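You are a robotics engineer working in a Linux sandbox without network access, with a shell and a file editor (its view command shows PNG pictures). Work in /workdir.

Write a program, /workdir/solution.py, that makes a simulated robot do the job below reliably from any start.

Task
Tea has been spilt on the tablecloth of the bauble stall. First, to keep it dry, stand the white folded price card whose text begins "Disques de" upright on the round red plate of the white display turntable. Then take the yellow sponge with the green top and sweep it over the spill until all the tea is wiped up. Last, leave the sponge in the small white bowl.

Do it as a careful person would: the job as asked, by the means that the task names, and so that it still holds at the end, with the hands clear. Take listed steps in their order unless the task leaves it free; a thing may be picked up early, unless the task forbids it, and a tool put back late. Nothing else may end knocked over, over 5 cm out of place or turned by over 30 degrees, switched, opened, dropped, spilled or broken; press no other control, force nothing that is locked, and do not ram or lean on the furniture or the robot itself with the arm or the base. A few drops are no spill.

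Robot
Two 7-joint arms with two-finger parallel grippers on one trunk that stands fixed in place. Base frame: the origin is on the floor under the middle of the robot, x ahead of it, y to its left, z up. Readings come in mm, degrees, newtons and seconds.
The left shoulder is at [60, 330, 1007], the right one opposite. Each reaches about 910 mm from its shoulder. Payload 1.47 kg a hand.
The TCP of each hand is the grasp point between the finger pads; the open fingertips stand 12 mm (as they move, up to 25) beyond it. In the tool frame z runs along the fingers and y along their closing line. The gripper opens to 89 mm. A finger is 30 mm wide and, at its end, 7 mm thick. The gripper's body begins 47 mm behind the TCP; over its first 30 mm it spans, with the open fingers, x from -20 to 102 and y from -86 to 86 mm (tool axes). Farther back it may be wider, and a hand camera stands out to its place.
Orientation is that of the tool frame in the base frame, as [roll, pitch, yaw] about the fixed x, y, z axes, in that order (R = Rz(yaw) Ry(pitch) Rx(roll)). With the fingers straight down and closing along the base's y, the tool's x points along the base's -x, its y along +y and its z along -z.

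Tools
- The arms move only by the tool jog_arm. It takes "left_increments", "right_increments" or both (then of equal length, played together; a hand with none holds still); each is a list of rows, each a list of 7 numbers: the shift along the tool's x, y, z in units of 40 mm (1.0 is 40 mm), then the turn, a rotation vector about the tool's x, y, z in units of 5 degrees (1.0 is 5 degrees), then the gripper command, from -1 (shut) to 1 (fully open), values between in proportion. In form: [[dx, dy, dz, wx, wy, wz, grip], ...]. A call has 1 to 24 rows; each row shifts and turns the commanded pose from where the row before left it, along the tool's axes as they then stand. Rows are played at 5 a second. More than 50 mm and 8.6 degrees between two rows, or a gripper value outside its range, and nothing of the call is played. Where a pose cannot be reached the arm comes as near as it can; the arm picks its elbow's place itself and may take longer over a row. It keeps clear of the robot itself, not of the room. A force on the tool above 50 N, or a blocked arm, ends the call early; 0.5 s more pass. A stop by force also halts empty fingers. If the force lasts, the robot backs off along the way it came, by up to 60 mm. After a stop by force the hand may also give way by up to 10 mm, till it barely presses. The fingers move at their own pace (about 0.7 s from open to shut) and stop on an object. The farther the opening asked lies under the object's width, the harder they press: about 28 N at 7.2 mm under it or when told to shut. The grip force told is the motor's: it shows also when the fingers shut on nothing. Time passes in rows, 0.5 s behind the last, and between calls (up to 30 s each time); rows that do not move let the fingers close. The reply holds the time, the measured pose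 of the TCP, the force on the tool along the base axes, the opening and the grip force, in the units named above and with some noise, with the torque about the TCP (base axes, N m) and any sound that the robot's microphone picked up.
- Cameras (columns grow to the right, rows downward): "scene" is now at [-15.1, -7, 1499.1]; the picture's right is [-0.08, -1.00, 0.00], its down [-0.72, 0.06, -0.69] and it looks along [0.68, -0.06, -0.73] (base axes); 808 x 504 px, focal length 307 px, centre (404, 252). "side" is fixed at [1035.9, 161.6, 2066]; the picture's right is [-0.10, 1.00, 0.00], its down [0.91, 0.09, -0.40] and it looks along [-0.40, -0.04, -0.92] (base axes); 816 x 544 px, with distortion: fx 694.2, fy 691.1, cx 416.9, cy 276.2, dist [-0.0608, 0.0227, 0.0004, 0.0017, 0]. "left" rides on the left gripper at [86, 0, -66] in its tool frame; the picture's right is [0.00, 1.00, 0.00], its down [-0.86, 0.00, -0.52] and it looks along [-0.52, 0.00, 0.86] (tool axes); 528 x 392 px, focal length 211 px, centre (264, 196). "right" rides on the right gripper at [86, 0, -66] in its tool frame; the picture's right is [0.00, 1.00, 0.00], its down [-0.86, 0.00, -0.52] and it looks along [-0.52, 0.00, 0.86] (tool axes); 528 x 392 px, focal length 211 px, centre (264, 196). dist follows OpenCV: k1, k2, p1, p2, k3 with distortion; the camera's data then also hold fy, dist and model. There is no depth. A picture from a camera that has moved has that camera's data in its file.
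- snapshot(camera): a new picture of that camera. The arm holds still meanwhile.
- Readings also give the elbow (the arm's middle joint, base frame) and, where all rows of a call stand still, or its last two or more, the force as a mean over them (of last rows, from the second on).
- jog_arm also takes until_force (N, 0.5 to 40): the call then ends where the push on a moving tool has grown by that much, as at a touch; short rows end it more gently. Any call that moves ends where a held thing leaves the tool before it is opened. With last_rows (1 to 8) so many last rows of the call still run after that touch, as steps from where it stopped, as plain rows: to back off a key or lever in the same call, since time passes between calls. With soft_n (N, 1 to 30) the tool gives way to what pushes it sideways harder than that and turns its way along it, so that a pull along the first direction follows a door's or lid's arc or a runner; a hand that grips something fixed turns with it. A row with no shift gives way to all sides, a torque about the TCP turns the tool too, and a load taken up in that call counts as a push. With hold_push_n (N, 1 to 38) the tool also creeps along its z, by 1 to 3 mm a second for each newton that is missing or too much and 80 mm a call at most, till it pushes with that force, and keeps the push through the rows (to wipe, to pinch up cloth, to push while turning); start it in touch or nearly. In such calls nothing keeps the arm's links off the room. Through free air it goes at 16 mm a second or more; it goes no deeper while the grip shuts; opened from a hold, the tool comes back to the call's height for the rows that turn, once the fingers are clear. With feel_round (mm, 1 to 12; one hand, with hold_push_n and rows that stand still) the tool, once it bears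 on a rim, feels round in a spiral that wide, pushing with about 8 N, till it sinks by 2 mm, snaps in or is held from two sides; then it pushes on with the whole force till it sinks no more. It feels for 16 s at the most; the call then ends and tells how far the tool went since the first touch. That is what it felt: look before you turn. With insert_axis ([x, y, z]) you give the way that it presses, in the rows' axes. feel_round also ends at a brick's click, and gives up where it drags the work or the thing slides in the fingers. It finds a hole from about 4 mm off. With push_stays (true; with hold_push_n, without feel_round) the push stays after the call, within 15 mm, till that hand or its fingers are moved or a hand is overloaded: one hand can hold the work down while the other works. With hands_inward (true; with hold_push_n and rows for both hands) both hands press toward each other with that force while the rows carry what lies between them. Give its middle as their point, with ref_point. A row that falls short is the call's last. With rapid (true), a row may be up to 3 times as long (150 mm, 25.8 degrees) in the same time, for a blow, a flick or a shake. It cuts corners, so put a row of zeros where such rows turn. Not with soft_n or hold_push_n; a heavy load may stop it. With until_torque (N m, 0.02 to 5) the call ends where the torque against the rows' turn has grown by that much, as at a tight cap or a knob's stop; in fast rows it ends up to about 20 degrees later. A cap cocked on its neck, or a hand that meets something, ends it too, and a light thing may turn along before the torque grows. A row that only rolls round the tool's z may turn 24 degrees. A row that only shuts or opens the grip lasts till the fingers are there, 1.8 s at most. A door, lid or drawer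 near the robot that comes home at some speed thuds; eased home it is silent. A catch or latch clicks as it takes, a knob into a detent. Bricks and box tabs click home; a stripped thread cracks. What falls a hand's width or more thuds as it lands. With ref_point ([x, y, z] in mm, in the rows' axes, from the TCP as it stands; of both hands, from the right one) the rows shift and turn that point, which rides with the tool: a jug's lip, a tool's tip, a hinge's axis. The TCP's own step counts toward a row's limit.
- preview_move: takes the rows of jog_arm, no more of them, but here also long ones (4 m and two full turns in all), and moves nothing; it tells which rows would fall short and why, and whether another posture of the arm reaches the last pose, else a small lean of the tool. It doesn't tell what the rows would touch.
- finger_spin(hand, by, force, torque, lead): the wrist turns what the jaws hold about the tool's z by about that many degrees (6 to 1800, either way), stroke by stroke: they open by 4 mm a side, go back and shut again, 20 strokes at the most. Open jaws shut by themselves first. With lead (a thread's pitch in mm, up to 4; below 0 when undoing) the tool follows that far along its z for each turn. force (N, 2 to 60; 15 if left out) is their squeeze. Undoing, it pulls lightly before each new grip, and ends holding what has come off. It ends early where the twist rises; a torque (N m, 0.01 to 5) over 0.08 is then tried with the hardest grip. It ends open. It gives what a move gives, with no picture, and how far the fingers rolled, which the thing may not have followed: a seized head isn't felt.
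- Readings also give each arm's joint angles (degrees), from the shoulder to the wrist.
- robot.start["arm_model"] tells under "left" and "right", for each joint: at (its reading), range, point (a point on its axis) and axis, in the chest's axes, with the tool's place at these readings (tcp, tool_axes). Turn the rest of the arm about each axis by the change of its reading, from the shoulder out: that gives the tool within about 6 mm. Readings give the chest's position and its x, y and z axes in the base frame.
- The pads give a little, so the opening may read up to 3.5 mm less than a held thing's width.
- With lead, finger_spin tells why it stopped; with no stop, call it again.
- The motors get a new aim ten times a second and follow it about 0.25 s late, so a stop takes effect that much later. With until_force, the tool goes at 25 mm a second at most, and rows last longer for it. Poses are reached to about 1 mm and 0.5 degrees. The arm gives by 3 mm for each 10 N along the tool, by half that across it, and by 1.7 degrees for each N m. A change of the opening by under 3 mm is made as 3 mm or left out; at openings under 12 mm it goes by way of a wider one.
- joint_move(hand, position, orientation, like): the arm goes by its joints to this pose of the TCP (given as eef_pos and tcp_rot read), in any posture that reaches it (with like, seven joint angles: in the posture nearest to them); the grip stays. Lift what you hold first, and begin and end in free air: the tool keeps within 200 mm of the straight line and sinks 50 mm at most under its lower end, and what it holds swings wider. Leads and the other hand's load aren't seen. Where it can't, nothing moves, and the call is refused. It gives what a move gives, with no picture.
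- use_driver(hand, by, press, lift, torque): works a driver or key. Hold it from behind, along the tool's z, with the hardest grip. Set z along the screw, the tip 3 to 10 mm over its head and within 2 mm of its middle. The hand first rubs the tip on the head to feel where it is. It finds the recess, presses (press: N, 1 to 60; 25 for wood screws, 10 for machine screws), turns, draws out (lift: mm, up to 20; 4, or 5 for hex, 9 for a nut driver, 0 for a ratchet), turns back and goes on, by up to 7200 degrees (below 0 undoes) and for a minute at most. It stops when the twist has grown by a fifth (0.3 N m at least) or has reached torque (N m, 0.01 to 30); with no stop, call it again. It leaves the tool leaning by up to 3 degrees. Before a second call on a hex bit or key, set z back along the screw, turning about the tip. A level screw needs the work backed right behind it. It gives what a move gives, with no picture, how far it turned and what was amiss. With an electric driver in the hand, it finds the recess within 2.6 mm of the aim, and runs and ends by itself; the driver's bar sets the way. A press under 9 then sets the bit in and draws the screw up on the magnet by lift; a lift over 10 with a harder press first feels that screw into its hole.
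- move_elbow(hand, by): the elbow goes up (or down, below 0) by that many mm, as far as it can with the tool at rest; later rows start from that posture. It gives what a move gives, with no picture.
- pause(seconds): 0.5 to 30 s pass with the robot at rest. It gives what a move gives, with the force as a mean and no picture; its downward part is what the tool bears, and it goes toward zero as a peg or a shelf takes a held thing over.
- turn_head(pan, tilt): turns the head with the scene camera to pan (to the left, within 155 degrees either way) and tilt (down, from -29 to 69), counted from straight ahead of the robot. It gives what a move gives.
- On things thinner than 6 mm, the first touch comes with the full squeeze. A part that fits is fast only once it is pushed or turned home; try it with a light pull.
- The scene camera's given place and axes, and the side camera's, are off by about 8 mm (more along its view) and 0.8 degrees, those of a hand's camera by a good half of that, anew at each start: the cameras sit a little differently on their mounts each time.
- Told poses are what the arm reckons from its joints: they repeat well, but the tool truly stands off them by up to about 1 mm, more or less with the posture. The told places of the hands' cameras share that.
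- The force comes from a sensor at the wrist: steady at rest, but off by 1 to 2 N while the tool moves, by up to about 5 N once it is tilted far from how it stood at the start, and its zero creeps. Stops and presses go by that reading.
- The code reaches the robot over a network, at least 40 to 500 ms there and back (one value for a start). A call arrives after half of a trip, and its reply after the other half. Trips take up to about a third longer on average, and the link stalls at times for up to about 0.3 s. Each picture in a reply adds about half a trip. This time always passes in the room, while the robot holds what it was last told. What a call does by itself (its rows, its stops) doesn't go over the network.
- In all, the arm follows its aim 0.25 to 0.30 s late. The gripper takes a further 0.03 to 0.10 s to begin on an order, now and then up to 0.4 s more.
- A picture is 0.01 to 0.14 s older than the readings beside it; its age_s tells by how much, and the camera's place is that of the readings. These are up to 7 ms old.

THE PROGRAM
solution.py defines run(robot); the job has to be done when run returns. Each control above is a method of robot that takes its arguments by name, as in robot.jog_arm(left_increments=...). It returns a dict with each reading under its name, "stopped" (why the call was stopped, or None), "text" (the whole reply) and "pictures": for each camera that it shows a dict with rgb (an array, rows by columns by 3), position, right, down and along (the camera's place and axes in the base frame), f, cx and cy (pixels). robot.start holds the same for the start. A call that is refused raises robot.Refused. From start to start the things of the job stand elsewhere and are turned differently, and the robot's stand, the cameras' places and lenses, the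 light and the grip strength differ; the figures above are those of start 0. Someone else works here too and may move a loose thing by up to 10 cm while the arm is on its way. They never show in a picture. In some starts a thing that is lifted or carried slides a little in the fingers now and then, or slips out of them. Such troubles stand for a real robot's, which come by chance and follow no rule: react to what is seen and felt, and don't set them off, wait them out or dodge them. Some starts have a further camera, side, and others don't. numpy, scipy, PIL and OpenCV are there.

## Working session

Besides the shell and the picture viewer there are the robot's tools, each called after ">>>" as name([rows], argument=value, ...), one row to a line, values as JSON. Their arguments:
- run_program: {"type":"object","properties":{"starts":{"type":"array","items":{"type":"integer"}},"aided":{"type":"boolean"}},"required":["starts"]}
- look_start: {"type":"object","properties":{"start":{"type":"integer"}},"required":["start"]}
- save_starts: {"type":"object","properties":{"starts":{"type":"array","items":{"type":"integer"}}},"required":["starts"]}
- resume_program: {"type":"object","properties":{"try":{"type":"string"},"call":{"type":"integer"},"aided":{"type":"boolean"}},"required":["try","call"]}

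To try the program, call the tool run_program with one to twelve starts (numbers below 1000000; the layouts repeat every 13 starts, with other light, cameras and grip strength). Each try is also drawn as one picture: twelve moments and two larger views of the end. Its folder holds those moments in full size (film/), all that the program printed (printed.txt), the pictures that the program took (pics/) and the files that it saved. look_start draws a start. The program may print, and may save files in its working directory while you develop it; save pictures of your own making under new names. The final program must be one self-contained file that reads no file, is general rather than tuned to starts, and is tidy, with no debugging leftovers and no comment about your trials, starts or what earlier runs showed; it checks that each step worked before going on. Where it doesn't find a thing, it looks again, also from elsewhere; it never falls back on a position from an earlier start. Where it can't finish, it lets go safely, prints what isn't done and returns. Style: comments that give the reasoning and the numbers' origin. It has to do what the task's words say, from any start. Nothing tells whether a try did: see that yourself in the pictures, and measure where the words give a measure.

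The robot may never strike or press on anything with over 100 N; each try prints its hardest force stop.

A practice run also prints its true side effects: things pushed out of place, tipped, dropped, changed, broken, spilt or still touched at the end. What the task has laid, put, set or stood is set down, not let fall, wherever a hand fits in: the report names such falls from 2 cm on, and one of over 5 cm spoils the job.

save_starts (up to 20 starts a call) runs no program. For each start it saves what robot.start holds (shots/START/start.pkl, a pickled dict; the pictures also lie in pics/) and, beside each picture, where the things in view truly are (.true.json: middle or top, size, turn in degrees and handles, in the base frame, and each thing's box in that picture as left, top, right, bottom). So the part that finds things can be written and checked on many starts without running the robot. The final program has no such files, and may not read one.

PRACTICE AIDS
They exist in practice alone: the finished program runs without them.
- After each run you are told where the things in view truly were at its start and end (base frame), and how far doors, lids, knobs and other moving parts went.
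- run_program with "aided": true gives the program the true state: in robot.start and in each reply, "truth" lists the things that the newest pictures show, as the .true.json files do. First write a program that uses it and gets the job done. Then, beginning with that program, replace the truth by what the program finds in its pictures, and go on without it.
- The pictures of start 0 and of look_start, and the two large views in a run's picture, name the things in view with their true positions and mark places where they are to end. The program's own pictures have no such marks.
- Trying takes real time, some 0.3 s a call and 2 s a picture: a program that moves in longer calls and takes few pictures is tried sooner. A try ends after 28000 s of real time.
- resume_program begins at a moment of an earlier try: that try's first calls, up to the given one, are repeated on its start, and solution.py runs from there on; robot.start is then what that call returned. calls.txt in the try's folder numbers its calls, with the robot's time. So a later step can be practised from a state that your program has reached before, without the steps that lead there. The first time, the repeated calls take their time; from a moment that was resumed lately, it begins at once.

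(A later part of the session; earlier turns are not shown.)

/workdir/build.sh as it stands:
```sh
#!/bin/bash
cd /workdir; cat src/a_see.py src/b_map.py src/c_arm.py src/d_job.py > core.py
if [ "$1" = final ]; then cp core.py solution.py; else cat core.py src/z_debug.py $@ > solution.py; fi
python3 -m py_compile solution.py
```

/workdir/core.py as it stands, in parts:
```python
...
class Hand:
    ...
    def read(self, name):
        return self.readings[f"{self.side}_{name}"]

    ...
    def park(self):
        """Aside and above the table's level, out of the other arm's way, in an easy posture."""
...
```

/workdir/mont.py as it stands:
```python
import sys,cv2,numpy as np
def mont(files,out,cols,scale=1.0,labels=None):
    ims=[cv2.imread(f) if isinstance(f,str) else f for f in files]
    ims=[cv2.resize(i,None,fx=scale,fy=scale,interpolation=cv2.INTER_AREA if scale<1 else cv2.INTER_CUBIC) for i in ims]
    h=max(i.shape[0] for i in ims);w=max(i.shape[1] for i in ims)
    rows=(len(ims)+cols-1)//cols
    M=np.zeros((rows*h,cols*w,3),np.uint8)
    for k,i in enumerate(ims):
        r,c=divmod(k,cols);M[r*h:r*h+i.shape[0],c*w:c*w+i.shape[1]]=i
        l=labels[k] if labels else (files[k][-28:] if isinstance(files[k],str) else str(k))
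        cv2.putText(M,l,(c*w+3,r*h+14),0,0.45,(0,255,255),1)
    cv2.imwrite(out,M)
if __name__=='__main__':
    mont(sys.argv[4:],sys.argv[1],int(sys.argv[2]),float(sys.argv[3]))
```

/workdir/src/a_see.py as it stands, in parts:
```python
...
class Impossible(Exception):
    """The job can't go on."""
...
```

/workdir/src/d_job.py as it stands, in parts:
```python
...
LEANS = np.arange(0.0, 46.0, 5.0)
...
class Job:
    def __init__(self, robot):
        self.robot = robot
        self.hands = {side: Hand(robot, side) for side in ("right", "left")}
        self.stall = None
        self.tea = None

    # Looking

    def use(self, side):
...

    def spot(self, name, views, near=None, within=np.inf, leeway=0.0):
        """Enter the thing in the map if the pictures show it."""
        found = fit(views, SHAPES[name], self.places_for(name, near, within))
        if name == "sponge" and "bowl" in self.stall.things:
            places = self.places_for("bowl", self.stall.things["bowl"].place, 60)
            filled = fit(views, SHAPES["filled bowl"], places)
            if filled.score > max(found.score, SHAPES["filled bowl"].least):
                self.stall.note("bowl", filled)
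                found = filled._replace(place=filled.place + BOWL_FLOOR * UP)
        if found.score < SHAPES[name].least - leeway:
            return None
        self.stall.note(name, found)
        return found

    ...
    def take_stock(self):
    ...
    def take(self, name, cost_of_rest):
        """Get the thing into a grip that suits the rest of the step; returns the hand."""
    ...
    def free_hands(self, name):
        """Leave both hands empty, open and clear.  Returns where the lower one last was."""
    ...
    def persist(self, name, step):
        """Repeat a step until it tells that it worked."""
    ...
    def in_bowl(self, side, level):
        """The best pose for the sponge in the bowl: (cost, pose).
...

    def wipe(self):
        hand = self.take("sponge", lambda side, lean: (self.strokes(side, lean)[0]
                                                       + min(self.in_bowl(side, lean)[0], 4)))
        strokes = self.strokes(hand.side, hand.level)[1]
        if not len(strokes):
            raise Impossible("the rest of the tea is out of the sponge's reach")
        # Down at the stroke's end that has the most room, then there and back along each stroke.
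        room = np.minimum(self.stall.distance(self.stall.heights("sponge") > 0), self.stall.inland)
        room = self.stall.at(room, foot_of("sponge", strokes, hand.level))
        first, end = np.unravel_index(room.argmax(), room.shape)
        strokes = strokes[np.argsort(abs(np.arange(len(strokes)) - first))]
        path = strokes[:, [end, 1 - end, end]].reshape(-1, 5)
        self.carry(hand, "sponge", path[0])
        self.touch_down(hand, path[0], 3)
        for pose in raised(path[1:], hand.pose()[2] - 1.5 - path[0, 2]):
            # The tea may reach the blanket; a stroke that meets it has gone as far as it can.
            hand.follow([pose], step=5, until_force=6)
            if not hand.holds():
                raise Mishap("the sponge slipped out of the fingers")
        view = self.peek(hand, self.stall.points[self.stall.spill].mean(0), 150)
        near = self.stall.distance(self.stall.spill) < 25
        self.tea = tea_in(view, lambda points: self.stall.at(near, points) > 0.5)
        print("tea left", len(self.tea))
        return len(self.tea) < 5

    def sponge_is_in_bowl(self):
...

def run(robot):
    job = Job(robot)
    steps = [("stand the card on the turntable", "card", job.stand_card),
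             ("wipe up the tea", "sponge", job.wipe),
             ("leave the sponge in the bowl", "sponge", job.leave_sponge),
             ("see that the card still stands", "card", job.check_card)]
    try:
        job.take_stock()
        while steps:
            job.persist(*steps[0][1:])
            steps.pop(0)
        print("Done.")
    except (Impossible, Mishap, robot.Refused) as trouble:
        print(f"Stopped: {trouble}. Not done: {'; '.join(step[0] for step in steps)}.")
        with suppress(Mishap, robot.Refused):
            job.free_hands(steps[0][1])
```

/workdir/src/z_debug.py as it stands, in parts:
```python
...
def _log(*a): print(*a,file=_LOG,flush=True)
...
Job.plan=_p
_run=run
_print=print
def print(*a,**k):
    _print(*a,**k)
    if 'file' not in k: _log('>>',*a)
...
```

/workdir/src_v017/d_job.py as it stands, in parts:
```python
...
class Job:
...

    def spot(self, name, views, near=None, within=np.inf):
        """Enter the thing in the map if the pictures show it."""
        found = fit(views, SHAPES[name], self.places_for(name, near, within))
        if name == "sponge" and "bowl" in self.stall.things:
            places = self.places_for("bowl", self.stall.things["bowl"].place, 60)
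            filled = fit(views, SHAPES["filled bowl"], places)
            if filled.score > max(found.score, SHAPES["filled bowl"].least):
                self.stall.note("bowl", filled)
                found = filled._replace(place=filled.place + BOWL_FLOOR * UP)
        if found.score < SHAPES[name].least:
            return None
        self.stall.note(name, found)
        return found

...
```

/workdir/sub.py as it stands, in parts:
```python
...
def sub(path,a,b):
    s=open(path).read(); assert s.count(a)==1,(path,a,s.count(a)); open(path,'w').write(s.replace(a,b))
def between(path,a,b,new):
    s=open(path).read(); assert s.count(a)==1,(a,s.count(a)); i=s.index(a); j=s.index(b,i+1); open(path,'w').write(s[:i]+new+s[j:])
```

```bash
cd /workdir && cat src/a_see.py
```

```text
"""Stand the price card on the turntable, wipe up the tea, leave the sponge in the bowl.

Things are found in the hand cameras' pictures by fitting their outlines.  A map of the stall
tells where a hand fits and along which way a thing is carried best.  Each step is a loop of
"look, act, look again", so a thing that was moved or has slipped is simply taken anew.

Units are mm, degrees and N.  A pose is [x, y, z, heading, lean]: the heading is the way the
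hand's camera side faces, and the lean tips the fingers from straight down toward that side.
"""
from collections import namedtuple
from contextlib import suppress
from itertools import product

import cv2
import numpy as np
from scipy import ndimage, sparse
from scipy.optimize import least_squares
from scipy.sparse.csgraph import dijkstra
from scipy.spatial.transform import Rotation
from scipy.stats import siegelslopes

# The things' own measures.  Their places come from the pictures, and every set-down is by touch.
TABLE = 750.0                 # height of the tablecloth
CARD = (74.0, 51.0, 74.0)     # length of the fold, width of the foot, height
LEAF = np.hypot(CARD[1] / 2, CARD[2])
SPONGE = (90.0, 60.0, 32.0)
BOWL_RADIUS, BOWL_HEIGHT = 48.0, 49.0
PLATE_RADIUS, PLATE_HEIGHT = 72.5, 46.0
TURNTABLE_RADIUS = 106.0      # to the corners of its 150 mm square base

# A hand's camera in the tool frame: its place, and its right, down and along.
CAMERA_PLACE = np.array([86.0, 0.0, -66.0])
CAMERA_AXES = np.array([(0.0, 1.0, 0.0), (-0.86, 0.0, -0.52), (-0.52, 0.0, 0.86)])


def fingertip(opening):
    """How far the fingertips stand beyond the TCP; they come forward as the fingers close."""
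    return 24 - 12 * (opening / 89) ** 2


class Mishap(Exception):
    """A step went wrong in a way that another look and another try may mend."""


class Impossible(Exception):
    """The job can't go on."""


def turn_z(degrees):
    return Rotation.from_euler("z", degrees, degrees=True).as_matrix()


def toward(heading):
    """Level unit vectors for headings."""
    h = np.radians(heading)
    return np.stack([np.cos(h), np.sin(h), np.zeros_like(h)], -1)


def wrap(degrees, period=360):
    return (degrees + period / 2) % period - period / 2


def apart(a, b):
    """Level distance."""
    return np.linalg.norm(np.asarray(a)[..., :2] - np.asarray(b)[..., :2], axis=-1)


# ------------------------------------------------------------------------------------ pictures

def blur(image, sigma):
    return cv2.GaussianBlur(image.astype(np.float32), (0, 0), sigma)


def disc(radius):
    return cv2.getStructuringElement(cv2.MORPH_ELLIPSE, (2 * int(radius) + 1,) * 2)


def slopes(image):
    return [cv2.Sobel(image, cv2.CV_32F, *order) / 8 for order in ((1, 0), (0, 1))]


def sample(image, uv):
    """Values of an image at an array of pixel places; zero outside it."""
    flat = uv.reshape(-1, 2)
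    table = np.zeros((len(flat) // 4096 + 1, 4096, 2), np.float32)   # remap wants a 2-D table
    table.reshape(-1, 2)[:len(flat)] = flat
    values = cv2.remap(image.astype(np.float32, copy=False), table, None, cv2.INTER_LINEAR)
    channels = image.shape[2:]
    return values.reshape((-1,) + channels)[:len(flat)].reshape(uv.shape[:-1] + channels)


def remounted(eye, axes, mounting):
    """A camera's place and axes after a shift and a turn, both given in its own axes."""
    turn = Rotation.from_rotvec(mounting[3:], degrees=True).as_matrix()
    return eye + mounting[:3] @ axes, turn @ axes


class View:
    """A picture, with maps of what its pixels look like.

    Colours are logarithms of ratios to the white cloth (the brightest quarter of the picture),
    so that neither the light's strength nor its cast matters.
    """

    def __init__(self, picture, mounting, opening, full):
        self.told = np.array([picture[k] for k in ("position", "right", "down", "along")], float)
        self.mount(mounting)
        self.f, self.centre = picture["f"], np.array([picture["cx"], picture["cy"]]) - 0.5
        image = blur(picture["rgb"], 1) + 8   # the 8 keeps the grain of black from being colour
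        bright = image.mean(2) >= np.percentile(image.mean(2), 75)
        log = np.log(image / np.median(image[bright], axis=0))
        self.grey = np.uint8(picture["rgb"].mean(2))
        red = blur(log[..., 0] - log[..., 1], 0.7)
        yellow = blur(log[..., :2].mean(2) - log[..., 2], 0.7)

        # Shade: how much darker than the cloth near by, with thin writing closed over.
        inkless = cv2.morphologyEx(log.mean(2), cv2.MORPH_CLOSE, disc(3))
        small = cv2.resize(inkless, None, fx=1 / 8, fy=1 / 8, interpolation=cv2.INTER_AREA)
        white = cv2.resize(blur(ndimage.percentile_filter(small, 88, 17), 3), bright.shape[::-1])
        shade = np.maximum(white, -0.3) - inkless
        # Fluff: the slope that is left across the main one, which a straight edge doesn't have.
        gx, gy = slopes(inkless)
        xx, yy, xy = blur(gx * gx, 1.5), blur(gy * gy, 1.5), blur(gx * gy, 1.5)
        fluff = np.sqrt(np.maximum((xx + yy) / 2 - np.hypot((xx - yy) / 2, xy), 0))
        # What is white and stands on the plate takes on up to a third of the plate's red.
        tint = np.where(blur(red > 0.45, 15) > 0.05, 0.3, 0.08 + shade / 7)
        neutral = (red > -0.08) & (red < tint) & (abs(yellow) < 0.14) & (shade < 0.9)

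        self.cloth = neutral & (shade < 0.15) & (fluff < 0.008)
        self.deep_shade = (shade > 0.6) & (abs(red) < 0.2) & (abs(yellow) < 0.25) & (fluff < 0.03)
        self.tea = (yellow > 0.17) & (red > -0.05) & (red < 0.25) & (shade < 0.8)
        # Evidence for a surface, from -1 to 1.  The card and the bowl are white like the cloth,
        # but their steep sides get less light: a shade of 8 % already counts in full.
        white_side = np.clip(shade / 0.08, 0, 1) - 1.5 * np.clip(fluff / 0.008 - 1, 0, 1)
        surfaces = {"white": np.where(neutral, white_side, -1),
                    "red": np.where(red > 0.45, 1, -1),
                    "green": np.where((red < -0.2) & (yellow > -0.05), 1, -1),
                    "yellow": np.where((yellow > 0.55) & (abs(red - 0.1) < 0.25), 1, -1)}
        surfaces["sponge"] = np.maximum(surfaces["green"], surfaces["yellow"])
        self.surface = {name: value.astype(np.float32) for name, value in surfaces.items()}

        # Edges as (cos, sin) of twice their direction, so that dark-to-light and light-to-dark
        # count alike, and at full length once they stand clear of this picture's grain.
        gx, gy = slopes(log - blur(log, 3))
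        xx, yy, xy = (gx * gx).mean(2), (gy * gy).mean(2), (gx * gy).mean(2)
        grain = np.percentile((xx + yy)[bright], 40)
        edges = np.dstack([yy - xx, -2 * xy]) / (xx + yy + 4 * grain + 1e-5)[..., None]
        self.edges = blur(edges, 0.7), blur(edges, 2), 2 * blur(edges, 4)   # ever softer
        self.clear = self.past_the_hand(mounting, opening, full)

    def mount(self, mounting):
        self.eye, self.axes = remounted(self.told[0], self.told[1:], mounting)

    def past_the_hand(self, mounting, opening, full):
        """A mask of the pixels that aren't hidden by the fingers, or by what lies between them."""
        eye, axes = remounted(CAMERA_PLACE, CAMERA_AXES, mounting)
        tip = fingertip(opening)
        finger = np.array([(x, opening / 2 + y, z) for x in (-15, 15)
                           for y, z in ((0, tip), (9, tip), (0, -47), (32, -47))])
        fingers = [finger, finger * (1, -1, 1)]
        hidden = np.zeros_like(self.grey)
        for part in [np.vstack(fingers)] if full else fingers:
            d = (part - eye) @ axes.T
            corners = np.int32(self.centre + self.f * d[:, :2] / d[:, 2:])
            cv2.fillConvexPoly(hidden, cv2.convexHull(corners), 1)
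        hidden[int(0.86 * len(hidden)):] = 1   # the gripper's body
        return np.float32(1 - cv2.dilate(hidden, disc(6)))

    def at(self, image, points):
        """What one of the maps shows at points of the room."""
        d = (points - self.eye) @ self.axes.T
        return sample(image, self.centre + self.f * d[..., :2] / np.maximum(d[..., 2:], 1))


class Mounting:
    """How far a hand's camera sits from where it is said to: a few millimetres, which are many
    pixels from close by.  At the right error, the sight lines of a detail seen twice meet."""

    USUAL = np.array([3, 3, 7, 0.3, 0.3, 0.3])   # shift and turn; most of it is along the view

    def __init__(self):
        self.error = np.zeros(6)
        self.seen = []   # of each picture: its view, the details' sight lines and their looks
        self.pairs = []

    def learn(self, view):
        if len(self.seen) == 20:   # more pictures add nothing
            return
        sift = cv2.SIFT_create(contrastThreshold=0.02)
        spots, looks = sift.detectAndCompute(view.grey, np.uint8(view.clear))
        if len(spots) < 2:
            return
        lines = [(np.append((spot.pt - view.centre) / view.f, 1), *view.told) for spot in spots]
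        for old, old_lines, old_looks in self.seen:
            if np.linalg.norm(old.eye - view.eye) > 30:
                self.pairs += [(lines[best.queryIdx], old_lines[best.trainIdx])
                               for best, second in cv2.BFMatcher().knnMatch(looks, old_looks, k=2)
                               if best.distance < 0.75 * second.distance]
        self.seen.append((view, lines, looks))
        pairs = np.reshape(self.pairs, (-1, 2, 5, 3))
        error = np.zeros(6)
        for pixels in (8, 4, 2, 1, 0.7):   # false pairs lose their weight as the true ones draw together
            weights = view.f / pixels / (1 + (view.f * self.misses(error, pairs) / pixels) ** 2) / 2
            error = least_squares(
                lambda e: np.append(weights * self.misses(e, pairs), e / self.USUAL), error).x
        self.error = error
        for old, _, _ in self.seen:
            old.mount(error)

    @staticmethod
    def misses(error, pairs):
        """By what angle the two sight lines of each pair miss each other."""
        eyes, axes = remounted(pairs[:, :, 1], pairs[:, :, 2:], error)
        lines = np.einsum("nki,nkij->nkj", pairs[:, :, 0], axes)
        across = np.cross(eyes[:, 1:] - eyes[:, :1], lines)
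        return (across[:, 0] * lines[:, 1]).sum(1) / np.linalg.norm(across, axis=(1, 2))


# A shape is a set of points on a thing that stands at the origin.  Each point on an edge comes
# with the edge's direction and the normals of the two faces that meet there; each point on a
# face, listed under that face's colour, with its normal.
Shape = namedtuple("Shape", "edges faces yaws least")
Found = namedtuple("Found", "score place yaw")
UP = np.array([0.0, 0.0, 1.0])


def edge_points(a, b, normal_1, normal_2):
    a, b = np.array(a, float), np.array(b, float)
    along = (b - a) / np.linalg.norm(b - a)
    return [(a + t * (b - a), along, normal_1, normal_2) for t in np.linspace(0.07, 0.93, 8)]


def make_shape(edges, faces, yaws, least):
    return Shape(np.array(edges, float), {k: np.array(v, float) for k, v in faces.items()},
                 np.array(yaws, float), least)


def card_shape():
    x, y, z = CARD[0] / 2, CARD[1] / 2, CARD[2]
    leaf = {s: np.array([0, s * z, y]) / np.hypot(z, y) for s in (1, -1)}
    edges, faces = edge_points((-x, 0, z), (x, 0, z), leaf[1], leaf[-1]), []
    for s in leaf:
        edges += edge_points((-x, s * y, 0), (x, s * y, 0), leaf[s], -UP)
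        for end in (1, -1):
            edges += edge_points((end * x, 0, z), (end * x, s * y, 0), leaf[s], (end, 0, 0))
        faces += [((u * x, s * y * v, z * (1 - v)), leaf[s])
                  for u in np.linspace(-0.8, 0.8, 4) for v in np.linspace(0.12, 0.88, 4)]
    return make_shape(edges, {"white": faces}, range(0, 180, 10), 0.72)


def sponge_shape():
    half = np.array([SPONGE[0] / 2, SPONGE[1] / 2, 0])
    corners = [half * sign + SPONGE[2] * UP
               for sign in ((1, -1, 0), (1, 1, 0), (-1, 1, 0), (-1, -1, 0))]
    edges, sides = [], []
    for k in range(4):
        a, b, out = corners[k], corners[(k + 1) % 4], toward(90.0 * k)
        edges += edge_points(a, b, UP, UP)
        sides += [(a + t * (b - a) - 0.65 * SPONGE[2] * UP, out) for t in (0.25, 0.5, 0.75)]
    top = [(half * (u, v, 0) + SPONGE[2] * UP, UP)
           for u in np.linspace(-0.8, 0.8, 5) for v in np.linspace(-0.75, 0.75, 4)]
    return make_shape(edges, {"green": top, "yellow": sides}, range(0, 180, 10), 0.6)


def round_shape(radius, height, colour, coloured_at, least):
    angles = np.arange(0, 360, 7.5)
    edges = [(radius * toward(a) + height * UP, toward(a + 90), UP, UP) for a in angles]
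    faces = [(r * toward(a) + height * UP, UP) for a in angles[::3] for r in coloured_at]
    return make_shape(edges, {colour: faces}, [0], least)


SHAPES = {"card": card_shape(),
          "sponge": sponge_shape(),
          "plate": round_shape(PLATE_RADIUS, PLATE_HEIGHT, "red", (44, 64), 0.6),
          "bowl": round_shape(BOWL_RADIUS, BOWL_HEIGHT, "white", (28, 41), 0.6),
          "filled bowl": round_shape(BOWL_RADIUS, BOWL_HEIGHT, "sponge", (6, 14), 0.65)}


def sight(view, points, normals, places):
    """Where a shape's points show (in focal lengths from the centre), and how well (0 to 1)."""
    away = places - view.eye
    d = (away @ view.axes.T)[:, None] + points @ view.axes.T
    where = d[..., :2] / np.maximum(d[..., 2:], 1)
    facing = np.max([-away @ n.T - (points * n).sum(1) for n in normals], 0)
    # A face seen almost edge-on counts little: its edges all fall on one line.
    weight = np.clip(facing / np.linalg.norm(d, axis=2) / 0.2, 0, 1)
    return where, weight * sample(view.clear, where * view.f + view.centre)


def match(views, shape, places, turn, softness=0):
    """How well the shape, turned by that matrix, explains the pictures at each of the places."""
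    edges = shape.edges @ turn.T
    sums = np.zeros((4, len(places)))
    for view in views:
        where, weight = sight(view, edges[:, 0], (edges[:, 2], edges[:, 3]), places)
        along = edges[:, 1] @ view.axes.T
        u, v = np.moveaxis(along[:, :2] - where * along[:, 2:], -1, 0)
        seen = sample(view.edges[softness], where * view.f + view.centre)
        agree = (seen[..., 0] * (u * u - v * v) + seen[..., 1] * 2 * u * v) / (u * u + v * v + 1e-6)
        sums[:2] += (weight * agree).sum(1), weight.sum(1)
        for colour, faces in shape.faces.items():
            faces = faces @ turn.T
            where, weight = sight(view, faces[:, 0], (faces[:, 1],), places)
            seen = sample(view.surface[colour], where * view.f + view.centre)
            sums[2:] += (weight * seen).sum(1), weight.sum(1)
    # The added counts hold down the score of a shape of which only a little is in view.
    return sums[0] / (sums[1] + len(edges) / 4) + 0.4 * sums[2] / (sums[3] + 8)


def fit(views, shape, places):
    """The best pose of the shape: a search over all places and yaws, then finer ones."""
    colour, faces = next(iter(shape.faces.items()))
    likely = [view.at(blur(view.surface[colour] > 0.5, 5), places[:, None] + faces[::4, 0]).mean(1)
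              for view in views]
    places = places[np.max(likely, 0) > 0.4]
    best = Found(0.0, None, 0.0)
    if not len(places):
        return best
    scores = np.array([match(views, shape, places, turn_z(yaw), 1) for yaw in shape.yaws])
    untried = scores.max(0)
    for _ in range(10):
        i = untried.argmax()
        place, yaw = places[i], shape.yaws[scores[:, i].argmax()]
        untried[apart(places, place) < 15] = -np.inf
        for step in (2, 1, 0.5):
            steps = step * np.arange(-2, 3)
            near = place + np.array([(x, y, 0) for x in steps for y in steps])
            yaws = yaw + 1.5 * steps if len(shape.yaws) > 1 else [yaw]
            fine = np.array([match(views, shape, near, turn_z(y)) for y in yaws])
            k, i = np.unravel_index(fine.argmax(), fine.shape)
            place, yaw = near[i], yaws[k]
        if fine.max() > best.score:
            best = Found(fine.max(), place, yaw)
    return best


def fit_tumbled(views, spots, floor):
    """The best pose of a card that may lie any way over those spots: (score, middle, turn)."""
    shape, middle = SHAPES["card"], CARD[2] / 2 * UP
    outline = shape.edges[::2, 0] - middle

    def best_guesses(turns, places_for):
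        guesses = []
        for turn in turns:
            places = places_for(turn)
            points = places[:, None] + outline @ turn.T
            gap = (points[..., 2] - floor(points)).min(1)
            places = places[(gap > -5) & (gap < 45)]   # on something, and not sunk into it
            if len(places):
                scores = match(views, shape, places - turn @ middle, turn, 2)
                guesses.append((scores.max(), places[scores.argmax()], turn))
        return sorted(guesses, key=lambda guess: -guess[0])[:20]

    # On a level place it stands on its feet, lies on a leaf or stands on its end.
    on_leaf = 90 + np.degrees(np.arctan2(CARD[1] / 2, CARD[2]))
    level = [(*tilt, yaw) for tilt in ((0, 0), (on_leaf, 0), (0, 90)) for yaw in range(0, 360, 10)]
    guesses = best_guesses(Rotation.from_euler("xyz", level, degrees=True).as_matrix(),
                           lambda turn: spots - (outline @ turn[2]).min() * UP)
    # Leaning on something it may be turned any way, which takes a shorter list of places: those
    # that lie behind a white leaf, or in the dark between the leaves, in every picture.
    places = (spots[:, None] + np.arange(20, 90, 8)[:, None] * UP).reshape(-1, 3)
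    white = [view.at(blur(np.where(view.deep_shade, 1, view.surface["white"]), 6), places)
             for view in views]
    places = places[np.argsort(-np.mean(white, 0))[:1200]]
    turns = Rotation.random(1500, random_state=0).as_matrix()   # about 12 degrees apart
    guesses += best_guesses(turns, lambda turn: places)

    shifts = np.mgrid[-1:2, -1:2, -1:2].reshape(3, -1).T
    for keep, softness, step in ((40, 2, 3), (20, 1, 2), (10, 1, 1), (5, 0, 1), (3, 0, 0.5)):
        nudges = Rotation.from_rotvec(1.5 * step * shifts[abs(shifts).sum(1) < 2], degrees=True)
        climbed = []
        for _, place, turn in guesses[:keep]:
            for _ in range(4):
                near, turns = place + step * shifts, nudges.as_matrix() @ turn
                scores = np.array([match(views, shape, near - t @ middle, t, softness) for t in turns])
                points = near[:, None] + outline @ turn.T
                scores -= np.maximum((floor(points) - points[..., 2]).max(1) - 3, 0) / 50
                k, i = np.unravel_index(scores.argmax(), scores.shape)
                place, turn = near[i], turns[k]
            climbed.append((scores.max(), place, turn))
        guesses = sorted(climbed, key=lambda guess: -guess[0])
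    return guesses[0] if guesses else (0.0, None, None)


# The card's first words in the stallholder's hand; a character is 0.55 mm wide and 1.07 mm high.
WORDS = """
   ##                                                                      ##
  #########   #                                                            ##
  ###     ###                                           #                 ###   ####
   ##      #####  #####     #######    ##  ######   ### #              ## ###  ######
   ##      ########        ##  ####    ## ######   ##                 ##   #########
   ##    ###  ####        ##   ####    ######     ###                ###   #####      #
   ##   ###   ########## ##   #####   #######    ####  ####          ##   ### ##     ##
   ### ###    ##     ######  #######  ###  ##   ###    ###           ###  ###  ##   ###
    ####      ##    ##   ##### ##########  ###### #######             #######   #####
    ##        #######          ##   #   #     #
                               ###
                               ###
"""


def wording(view, card):
    """How well the best stretch of either leaf correlates with "Disques de" (0 to 1)."""
    def strokes(image):   # keeps the letters, and drops what any line of writing has
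        return blur(image, 1) - cv2.GaussianBlur(np.float32(image), (0, 0), 7, sigmaY=1)

    words = strokes(np.array([[c != "#" for c in line.ljust(89)] for line in WORDS.split("\n")]))
    down, along = np.mgrid[0.15:0.85:1.07 / LEAF, -CARD[0] / 2:CARD[0] / 2:0.55]
    leaf = np.stack([along, -down * CARD[1] / 2, (1 - down) * CARD[2]], -1)
    leaves = [card.place + leaf @ turn_z(card.yaw + turn).T for turn in (0, 180)]
    grey = np.log(view.grey + 8.0)
    scores = [cv2.matchTemplate(strokes(view.at(grey, points)), words, cv2.TM_CCOEFF_NORMED)
              for points in leaves if view.at(view.clear, points).mean() > 0.9]
    return np.max(scores, initial=0)


def lattice(low, high, step):
    """Points on the cloth, as an array of x by y by 3."""
    x, y = np.meshgrid(*(np.arange(a, b + step / 2, step) for a, b in zip(low, high)), indexing="ij")
    return np.stack([x, y, np.full(x.shape, TABLE)], -1)
```

```bash
cd /workdir && cat src/b_map.py src/c_arm.py
```

```text
def tea_in(view, near=None):
    """Points of the cloth that are wet: the largest puddle, or all that lie near a known one."""
    points = lattice((400, -600), (900, 600), 2)
    wet = view.at(view.tea, points) > 0.5
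    # The sponge's yellow sides blur into the colour of tea.
    sponge = cv2.morphologyEx(np.uint8(view.surface["sponge"] > 0), cv2.MORPH_OPEN, disc(2))
    wet &= view.at(cv2.dilate(sponge, disc(4)), points) < 0.5
    wet = ndimage.binary_opening(wet, np.ones((2, 2)))
    if near is not None:
        return points[wet & near(points)]
    # Wood and jute have the colour of tea too, but don't lie in the midst of white cloth.
    cloth = view.at(view.cloth, points) > 0.5
    labels, _ = ndimage.label(ndimage.binary_fill_holes(ndimage.binary_closing(wet, disc(2))))
    sizes = np.bincount(labels.ravel())
    for label in 1 + np.argsort(-sizes[1:])[:6]:
        away = ndimage.distance_transform_edt(labels != label)
        if sizes[label] > 100 and cloth[(away > 3) & (away < 8)].mean() > 0.4:
            return points[labels == label]
    return np.zeros((0, 3))


class Stall:
    """A map of the table from above: bare cloth, the spill, the job's things, other wares."""

    LOW, HIGH, CELL = (350.0, -600.0), (900.0, 750.0), 5.0

    def __init__(self, views):
        self.points = lattice(self.LOW, self.HIGH, self.CELL)
        self.things = {}
        self.spill = np.zeros(self.points.shape[:2], bool)
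        # What stands on a spot hides it from every view, so one clear view shows it bare.
        cloth = np.any([view.at(view.cloth, self.points) > 0.5 for view in views], 0)
        cloth = ndimage.binary_opening(ndimage.binary_closing(cloth, disc(1)), disc(3))
        columns = cloth.any(0)
        if columns.sum() < 50:
            raise Impossible("no tablecloth is in view")
        # The table's front edge: a line through where the cloth begins, whatever hides parts of it.
        x, y = self.points[..., 0], self.points[..., 1]
        slope, front = siegelslopes(x[cloth.argmax(0)[columns], 0], y[0, columns])
        self.inland = (x - front - slope * y + self.CELL).astype(np.float32)
        self.wares = ~cloth & (self.inland > 15)

    def at(self, grid, points):
        return sample(grid, (points[..., 1::-1] - self.LOW[::-1]) / self.CELL)

    def distance(self, cells):
        return ndimage.distance_transform_edt(~cells) * self.CELL

    def footprint(self, name, margin=0.0):
        _, place, yaw = self.things[name]
        if name in ("bowl", "plate"):
            radius = BOWL_RADIUS + 3 if name == "bowl" else TURNTABLE_RADIUS
            return apart(self.points, place) < radius + margin
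        size = np.array(CARD if name == "card" else SPONGE)
        return (abs((self.points - place) @ turn_z(yaw))[..., :2] < size[:2] / 2 + margin).all(2)

    def note(self, name, found):
        """Enter a thing.  At its first place, what wasn't cloth is it and its shadow."""
        first = name not in self.things
        self.things[name] = found
        if first:
            self.wares &= ~self.footprint(name, 25)

    def note_spill(self, tea):
        cells = np.rint((tea[:, :2] - self.LOW) / self.CELL).astype(int)
        self.spill[cells[:, 0], cells[:, 1]] = True
        self.wares &= self.distance(self.spill) > 10

    def heights(self, without):
        """How far things stand above the cloth, leaving out the one in hand.

        The pictures have no depth, so other wares are taken to rise with the distance from bare
        cloth: steeply to the 3 to 4 cm of the blanket, and on to the 10 cm of the largest baubles.
        """
        inward = self.distance(~self.wares)
        heights = np.minimum(3 * inward, np.minimum(25 + inward, 105))
        tall = {"card": CARD[2], "sponge": SPONGE[2], "bowl": BOWL_HEIGHT, "plate": PLATE_HEIGHT}
        for name, found in self.things.items():
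            if name != without:
                top = found.place[2] - TABLE + tall[name]
                heights = np.maximum(heights, top * self.footprint(name))
        return heights.astype(np.float32)

    def floor(self, points):
        """How low a card can get at those points.  It is too large to reach the bowl's bottom."""
        plate, bowl = (apart(points, self.things[name].place) for name in ("plate", "bowl"))
        hollow = BOWL_HEIGHT * (1 + 2 * (bowl / BOWL_RADIUS) ** 2) / 3
        return TABLE + np.maximum(PLATE_HEIGHT * (plate < PLATE_RADIUS - 3),
                                  hollow * (bowl < BOWL_RADIUS))

    def places(self, near=None, within=np.inf, every=1):
        """Where a thing may stand: on the table or, if that is known, on the plate."""
        places = self.points[::every, ::every][self.inland[::every, ::every] > 12]
        if near is not None:
            places = places[apart(places, near) < within]
        if "plate" in self.things:
            places[apart(places, self.things["plate"].place) < PLATE_RADIUS, 2] += PLATE_HEIGHT
        return places

    def room(self, without):
        """The distance from each spot to the nearest that isn't bare, dry cloth."""
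        return np.minimum(self.distance((self.heights(without) > 0) | self.spill), self.inland)

    def harm(self, name):
        """How bad it is if the thing slips out over each spot.  On bare cloth it lands as it was
        held; on other things it topples; off the table's edge it is lost."""
        heights = self.heights(name)
        harm = (1 + 3 * self.spill + np.where(heights > 0, 10 + heights / 3, 0)
                + 100 * np.exp(-np.maximum(self.inland, 0) / 8))
        covered = disc(50 / self.CELL)   # about half the diagonal of the card or the sponge
        return cv2.filter2D(harm.astype(np.float32), -1, covered / covered.sum())

    def clearance(self, name, feet, headings):
        """How high the thing's foot is carried: 15 mm over what lies under it or within 10 mm of
        it, since it may have slid several millimetres in the fingers."""
        half = np.array(CARD if name == "card" else SPONGE)[:2] / 2 + 10
        grid = half * np.mgrid[-1:1:9j, -1:1:7j].reshape(2, -1).T
        under = feet[:, None] + grid @ np.stack([toward(headings), toward(headings + 90)], 1)
        return TABLE + 15 + self.at(self.heights(name), under).max(1)

    def way(self, name, start, end, toll):
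        """Points for the foot of a carried thing: the way of least harm and toll."""
        harm = (self.harm(name) + toll).ravel()
        index = np.arange(toll.size).reshape(toll.shape)
        links = []
        for step in ((0, 1), (1, 0), (1, 1), (1, -1), (1, 2), (1, -2), (2, 1), (2, -1)):
            a = index[2:-2, 2:-2].ravel()
            b = a + step[0] * index.shape[1] + step[1]
            links.append((np.hypot(*step) * (harm[a] + harm[b]), a, b))
        costs, a, b = map(np.concatenate, zip(*links))
        graph = sparse.csr_matrix((costs, (a, b)), (index.size,) * 2)
        first, cell = (apart(self.points, p).argmin() for p in (start, end))
        before = dijkstra(graph, directed=False, indices=first, return_predecessors=True)[1]
        cells = [cell]
        while before[cells[-1]] >= 0:
            cells.append(before[cells[-1]])
        way = np.vstack([start, self.points.reshape(-1, 3)[cells[-2:0:-1]], end])
        way[1:-1] = ndimage.uniform_filter1d(way, 5, axis=0, mode="nearest")[1:-1]
        return np.vstack([[start] * 6, way, [end] * 6])   # time for turning on the spot


# ---------------------------------------------------------------------------------------- arms

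SHOULDER = {"left": np.array([60.0, 330.0, 1007.0]), "right": np.array([60.0, -330.0, 1007.0])}
CLEAR = TABLE + 165   # at this height of the TCP the fingertips pass over the card on the plate


def pose_at(point, heading, lean):
    """Poses from points, headings and leans that broadcast against each other."""
    return np.stack(np.broadcast_arrays(*np.moveaxis(point, -1, 0), heading, lean), -1)


def tool_axes(pose):
    """The tool's x, y and z as the rows of a matrix."""
    ahead, lean = toward(pose[..., 3]), np.radians(pose[..., 4:])
    return np.stack([ahead * np.cos(lean) + UP * np.sin(lean), np.cross(ahead, UP),
                     ahead * np.sin(lean) - UP * np.cos(lean)], -2)


def bearing(side, point):
    out = point[..., :3] - SHOULDER[side]
    return np.degrees(np.arctan2(out[..., 1], out[..., 0]))


def viewing(side, point, eye):
    """The easiest pose that has the camera at the eye, or not far above it.

    The camera is set 31 degrees toward the fingers; the point comes to lie 11 degrees from the
    picture's middle, on the side that they don't hide.
    """
    turns, ups = np.mgrid[-75:76:25, 0:121:30].reshape(2, -1)
    headings, eyes = bearing(side, point) + turns, eye + ups[:, None] * UP
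    tilts = np.degrees(np.arctan2(((point - eyes) * toward(headings)).sum(1), eyes[:, 2] - point[2]))
    poses = pose_at(eyes, headings, np.maximum(31 + tilts - 11, 0))
    poses[:, :3] -= CAMERA_PLACE @ tool_axes(poses)
    return poses[(strain(side, poses) + abs(turns) / 100 + ups / 60).argmin()]


def strain(side, pose):
    """How hard a pose is for the arm: 0 at ease, 1 near a limit, infinite beyond it.

    By the arm model the wrist joint lies 247 mm behind the TCP and 76 mm to the shoulder's side
    of the tool's axis, and 220 to 649 mm from the shoulder.  The last joint ends where the
    camera faces the shoulder; the elbow's swing shifts that by up to 40 degrees.
    """
    fingers = tool_axes(pose)[..., 2, :]
    wrist = pose[..., :3] - 247 * fingers - SHOULDER[side]
    along = (wrist * fingers).sum(-1)
    reach = np.hypot(along, np.linalg.norm(np.cross(wrist, fingers), axis=-1) - 76)
    twist = abs(wrap(pose[..., 3] - bearing(side, pose)))
    lean = abs(pose[..., 4])
    cost = (np.maximum(reach - 560, 0) / 70) ** 2 + (twist / 130) ** 2 + (lean / 60) ** 2
    return np.where((reach > 235) & (reach < 632) & (twist + lean < 125), cost, np.inf)


def clash(stall, heights, pose, opening):
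    """By how many millimetres the hand, at its worst point, would dip into things on the map."""
    finger = opening / 2 + 7
    hull = np.array([(x, s * y, z) for s in (1, -1) for x, y, z in (
        (15, finger, 20), (-15, finger, 20), (15, finger + 15, -12), (-15, finger + 15, -12),
        (20, 86, -47), (-20, 86, -47), (-20, 25, -47), (60, 45, -47), (102, 25, -47),
        (-45, 25, -120), (-45, 25, -170))])
    points = pose[..., None, :3] + hull @ tool_axes(pose)
    under = stall.at(heights, points)
    return np.where(under > 1, under + TABLE + 5 - points[..., 2], 0).max(-1).clip(0)


class Hand:
    """One arm, moved through poses."""

    def __init__(self, robot, side):
        self.robot, self.side = robot, side
        self.readings = robot.start
        self.opening = 89.0
        self.level = 0.0   # the lean at which what it holds is level
        self.mounting = Mounting()

    def read(self, name):
        return self.readings[f"{self.side}_{name}"]

    def rotation(self):
        return Rotation.from_euler("xyz", self.read("tcp_rot"), degrees=True).as_matrix()

    def pose(self):
        """The measured pose.  The last joint tells on which turn the heading is, so that going
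        straight from one heading to another never leads through that joint's stop."""
        point, (_, across, fingers) = np.array(self.read("eef_pos")), self.rotation().T
        heading = np.degrees(np.arctan2(across[0], -across[1]))
        lean = np.degrees(np.arctan2(fingers @ toward(heading), -fingers[2]))
        last_joint = self.read("joint angles")[6] * (1 if self.side == "left" else -1)
        roughly = bearing(self.side, point) + last_joint
        return pose_at(point, roughly + wrap(heading - roughly), lean)

    def play(self, rows, **options):
        self.readings = self.robot.jog_arm(**{f"{self.side}_increments": rows}, **options)
        return self.readings["stopped"]

    def row(self, shift=(0, 0, 0), turn=(0, 0, 0)):
        return [*np.divide(shift, 40).tolist(), *np.divide(turn, 5).tolist(), self.opening / 44.5 - 1]

    def follow(self, poses, step=40.0, sideways=40.0, mend=True, **options):
        """Go through the poses.  A row is at most 7 degrees and step mm, or sideways mm along the
        fingers' closing line.  Returns why the hand stopped, if it did."""
        poses = np.vstack([self.pose(), poses])
        poses[1:, 3] = wrap(poses[1:, 3])
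        legs = np.diff(poses, axis=0)
        length = np.max([np.linalg.norm(legs[:, :3], axis=1) / step,
                         abs((legs[:, :3] * toward(poses[1:, 3] + 90)).sum(1)) / sideways,
                         np.linalg.norm(legs[:, 3:], axis=1) / 7], 0)
        marks = np.append(0, np.cumsum(length + 1e-6))
        stops = np.linspace(0, marks[-1], int(np.ceil(marks[-1])) + 1)[1:]
        targets = np.stack([np.interp(stops, marks, column) for column in poses.T], 1)
        for first in range(0, len(targets), 24):
            point, axes, rows = np.array(self.read("eef_pos")), self.rotation().T, []
            for target in targets[first:first + 24]:
                turn = Rotation.from_matrix(axes @ tool_axes(target).T).as_rotvec(degrees=True)
                rows.append(self.row(axes @ (target[:3] - point), turn))
                point, axes = target[:3], tool_axes(target)
            stopped = self.play(rows, **options)
            if stopped:
                return stopped
            miss = self.pose() - target
            if np.linalg.norm(miss[:3]) > 8 or abs(wrap(miss[3:])).max() > 5:
                # Rows count from the commanded pose, which a push leaves off the measured one.
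                if mend and np.linalg.norm(self.read("force")) < 5:
                    return self.follow(targets[first + len(rows) - 1:], step, sideways, False, **options)
                raise Mishap(f"the {self.side} arm fell short")
        return None

    def go(self, poses, **options):
        stopped = self.follow(poses, **options)
        if stopped:
            raise Mishap(stopped)

    def shift(self, by, **options):
        return self.follow([self.pose() + np.append(by, (0, 0))], **options)

    def travel(self, pose):
        """With an empty hand: up, across above everything, and down."""
        start = self.pose()
        if apart(start, pose) < 25 and abs(start - pose)[3:].max() < 25:
            return self.go([pose])
        over = [np.array([*p[:2], max(p[2], CLEAR), *p[3:]]) for p in (start, pose)]
        if over[0][2] > start[2] + 3:
            self.go(over[:1])
        return self.go([over[1], pose])

    def grip(self, opening, steps=0):
        """Three still rows give the fingers the 0.7 s that they need.  At their own pace they
        strike hard enough to crease a card, so its last stretch is made in their smallest steps."""
        rows = []
        for left in range(steps, -1, -1):
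            self.opening = min(opening + 3.1 * left, 89.0)
            rows += [self.row()] * 2
        self.play(rows + [self.row()])

    def holds(self):
        """Holding takes 4 to 7 N.  A thing that slides makes the grip slack for an instant."""
        if self.opening > 50:
            return False
        if self.read("grasp_force") < 1.2:
            self.readings = self.robot.pause(seconds=0.7)
        return self.read("grasp_force") > 1.2

    def look(self):
        picture = self.robot.snapshot(camera=self.side)["pictures"][self.side]
        full = self.holds()
        view = View(picture, self.mounting.error, self.read("opening"), full)
        if not full:
            self.mounting.learn(view)
        return view

    def calibrate(self):
        """The camera's mounting shows best in pictures that differ in place, heading and lean."""
        out = 1 if self.side == "left" else -1
        for y, height, heading, lean in ((30, 180, 50, 5), (230, 300, 50, 45), (130, 240, 0, 25),
                                         (30, 300, -60, 45), (230, 180, -60, 5)):
            self.travel(np.array([550.0, out * y, TABLE + height, out * heading, lean]))
            self.look()

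    def look_at(self, point, eye):
        self.travel(viewing(self.side, point, eye))
        return self.look()

    def look_down(self, point, height):
        """A picture from that height over the cloth, with the camera pointing straight down."""
        eye = np.append(point[:2], TABLE + height) - 0.2 * height * toward(bearing(self.side, point))
        return self.look_at(np.append(point[:2], TABLE), eye)

    def wound_up(self):
        """The elbow wanders from move to move, and takes joints 1, 3 and 5 toward their stops;
        so does a wrist that has bent through to its other side."""
        joints = self.read("joint angles")
        return np.abs(joints[:5:2]).max() > 115 or joints[5] < -15

    def park(self):
        """Aside and above the table's level, out of the other arm's way, in an easy posture."""
        out = 1 if self.side == "left" else -1
        rest = np.array([410.0, out * 530.0, TABLE + 280, out * 20.0, 0.0])
        if abs(self.pose() - rest).max() > 10:
            with suppress(Mishap):   # a joint at its stop: the move by joints below gets it there
                self.shift((rest[2] - self.pose()[2]) * UP)
                self.go([rest])
            self.readings = self.robot.joint_move(
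                hand=self.side, position=rest[:3].tolist(), like=[0, -17, -20, 120, 0, 75, 0],
                orientation=Rotation.from_matrix(tool_axes(rest).T).as_euler("xyz", True).tolist())
```

```bash
cd /workdir && cat sub.py && python3 - <<'E'
from sub import *
sub(D,'def spot(self, name, views, near=None, within=np.inf, leeway=0.0):','def spot(self, name, views, near=None, within=np.inf):')
sub(D,'SHAPES[name].least - leeway:','SHAPES[name].least:')
sub(D,'''        self.tea = None

''','''        self.tea = None
        self.passes = 0   # of the sponge over the tea

''')
sub(D,'''    def wipe(self):
        hand = self.take("sponge", lambda side, lean: (self.strokes(side, lean)[0]
                                                       + min(self.in_bowl(side, lean)[0], 4)))
        strokes = self.strokes(hand.side, hand.level)[1]
        if not len(strokes):
            raise Impossible("the rest of the tea is out of the sponge's reach")
''','''    def cloth_is_dry(self):
        return len(self.tea) < 5   # each point stands for 2 by 2 mm: fewer are the picture's grain

    def wipe(self):
        """One pass over the tea.  Tells whether wiping is over: the cloth is dry, or what is left
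        is out of reach or has withstood six passes."""
        plans = {key: self.strokes(*key) for key in product(self.hands, LEANS)}
        if self.passes == 6 or not any(len(strokes) for _, strokes in plans.values()):
            return True
        hand = self.take("sponge", lambda *key: plans[key][0] + min(self.in_bowl(*key)[0], 4))
        strokes = plans[hand.side, hand.level][1]
''')
sub(D,'''        print("tea left", len(self.tea))
        return len(self.tea) < 5
''','''        self.passes += 1
        return self.cloth_is_dry()
''')
between(D,'def run(robot):','            job.free_hands(steps[0][1])','''@@''') if False else None
s=open(D).read()
i=s.index('def run(robot):')
s=s[:i]+'''def run(robot):
    job = Job(robot)
    steps = [("stand the card on the turntable", "card", job.stand_card),
             ("wipe up the tea", "sponge", job.wipe),
             ("leave the sponge in the bowl", "sponge", job.leave_sponge),
             ("see that the card still stands", "card", job.check_card)]
    try:
        job.take_stock()
        while steps:
            job.persist(*steps[0][1:])
            steps.pop(0)
        print("Done." if job.cloth_is_dry() else "Not done: some tea is left.  The rest is done.")
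    except (Impossible, Mishap, robot.Refused) as trouble:
        print(f"Stopped: {trouble}.  Not done: {'; '.join(step[0] for step in steps)}.")
        with suppress(Mishap, robot.Refused):
            job.free_hands(steps[0][1])
    for hand in job.hands.values():
        with suppress(Mishap, robot.Refused):
            hand.park()
'''
open(D,'w').write(s)
sub(Z,'_run=run\n','''_dry=Job.cloth_is_dry
def _d(s):
    _log('>> tea left',len(s.tea)); return _dry(s)
Job.cloth_is_dry=_d
_run=run
''')
E
cat teapk.py; ./build.sh; cat ev.py; cat lg.sh
```

```text
A,B,C,D,Z=('src/'+n for n in('a_see.py','b_map.py','c_arm.py','d_job.py','z_debug.py'))
def sub(path,a,b):
    s=open(path).read(); assert s.count(a)==1,(path,a,s.count(a)); open(path,'w').write(s.replace(a,b))
def between(path,a,b,new):
    s=open(path).read(); assert s.count(a)==1,(a,s.count(a)); i=s.index(a); j=s.index(b,i+1); open(path,'w').write(s[:i]+new+s[j:])
import sys,re,glob,pickle,cv2,numpy as np,core as S
from mont import mont
ims=[];lab=[]
for d in sorted(glob.glob(f'runs/{sys.argv[1]}*')):
    L=pickle.load(open(d+'/log.pkl','rb')); T=open(d+'/moves.txt').read()
    tea=max((S.tea_in(S.View(e['pic'],e['mount'],89,False)) for e in L[10:14]),key=len)
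    for m in re.finditer(r'pic (\d+) .*\n.*\n>> tea left',T):
        e=L[int(m[1])]; v=S.View(e['pic'],e['mount'],47,True); im=e['pic']['rgb'][...,::-1].copy()
        q=(tea-v.eye)@v.axes.T; uv=np.int32(v.centre+v.f*q[:,:2]/q[:,2:]); cv2.polylines(im,[cv2.convexHull(uv)],True,(255,0,255),1)
        ims.append(im); lab.append(d[5:])
mont(ims,'view/m1.png',3,0.9,lab)
"""ev.py run... : compact events"""
import sys,re,glob,numpy as np
for r in sys.argv[1:]:
  for d in sorted(glob.glob(f'runs/{r}*')):
    print('==',d[5:]); L=open(d+'/moves.txt').read().split('\n'); fmax=0; out=[]
    for i,l in enumerate(L):
        m=re.match(r'(\d+) t[\d.]+ (.) (\d+) (\{.*\})? ?(\[\S+\]) (\[\S+\]) (\[\S+\]) (\S+) (\S+) q (\S+) (.*)',l)
        if m:
            f=np.linalg.norm(eval(m[7])); fmax=max(fmax,f); q=eval(m[10])
            tr=re.sub(r'.*?(?=c\[|s\[)','',m[11],count=1); tr=re.sub(r' b\[.*','',tr)
            if 'left the' in m[11] or f>9 or max(abs(q[0]),abs(q[2]),abs(q[4]),abs(q[6]))>165:
                out.append(f"{m[1]}{m[2]} {np.round(eval(m[5])).astype(int)} F{f:.0f} o{m[8]} {'LEFT' if 'left the' in m[11] else ''} {tr} {q if max(map(abs,q[::2]))>165 else ''}")
        elif l.startswith('>>'): out.append(l[:60] if 'stopped in' not in l else '>> '+l[40:85])
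        elif 'tumbled' in l: out.append(l[:150])
        elif 'words' in l: out[-1:]=[(out[-1] if out else '')+' w'+l.split()[1]]
        elif 'plan' in l:
            s=re.sub(r'\.(?=[ \]])','',re.sub(r'\s+',' ',l)).replace('[ ','[')
            out.append(s)
        elif ' fit ' in l:
            m=re.match(r'\s+fit (\w+(?: bowl| card)?) (\d) (\S+) (\[.*?\]|None) \S+ (?:err (\[.*?\]))?',l)
            sc=float(m[3]); e=np.linalg.norm([float(x) for x in m[5][1:-1].split()]) if m[5] else 0
            if m[1] not in('filled bowl','lying card') and (sc<(0.5 if m[1]=='plate' else 0.66) or e>12): out.append(f" fit {m[1]} {m[2]} {sc} e{e:.0f}")
    print('\n'.join(out)); print('Fmax',round(fmax,1))
#!/bin/bash
# lg.sh run from [to]
sed -n "/$2/,${3:-\$}p" runs/$1/moves.txt | sed -E 's/stopped in row ([0-9]+) \((left|right) hand\): the force[^c]*c[^c]*(mu|muc|much)? /TOUCH\1 /; s/stopped in row ([0-9]+) \((left|right) hand\): the held thing[^;]*;?/LEFT\1/; s/ p\[.*//; s/\.[0-9]([],])/\1/g; s/\{.until_force.: /{/' | cut -c1-200
```

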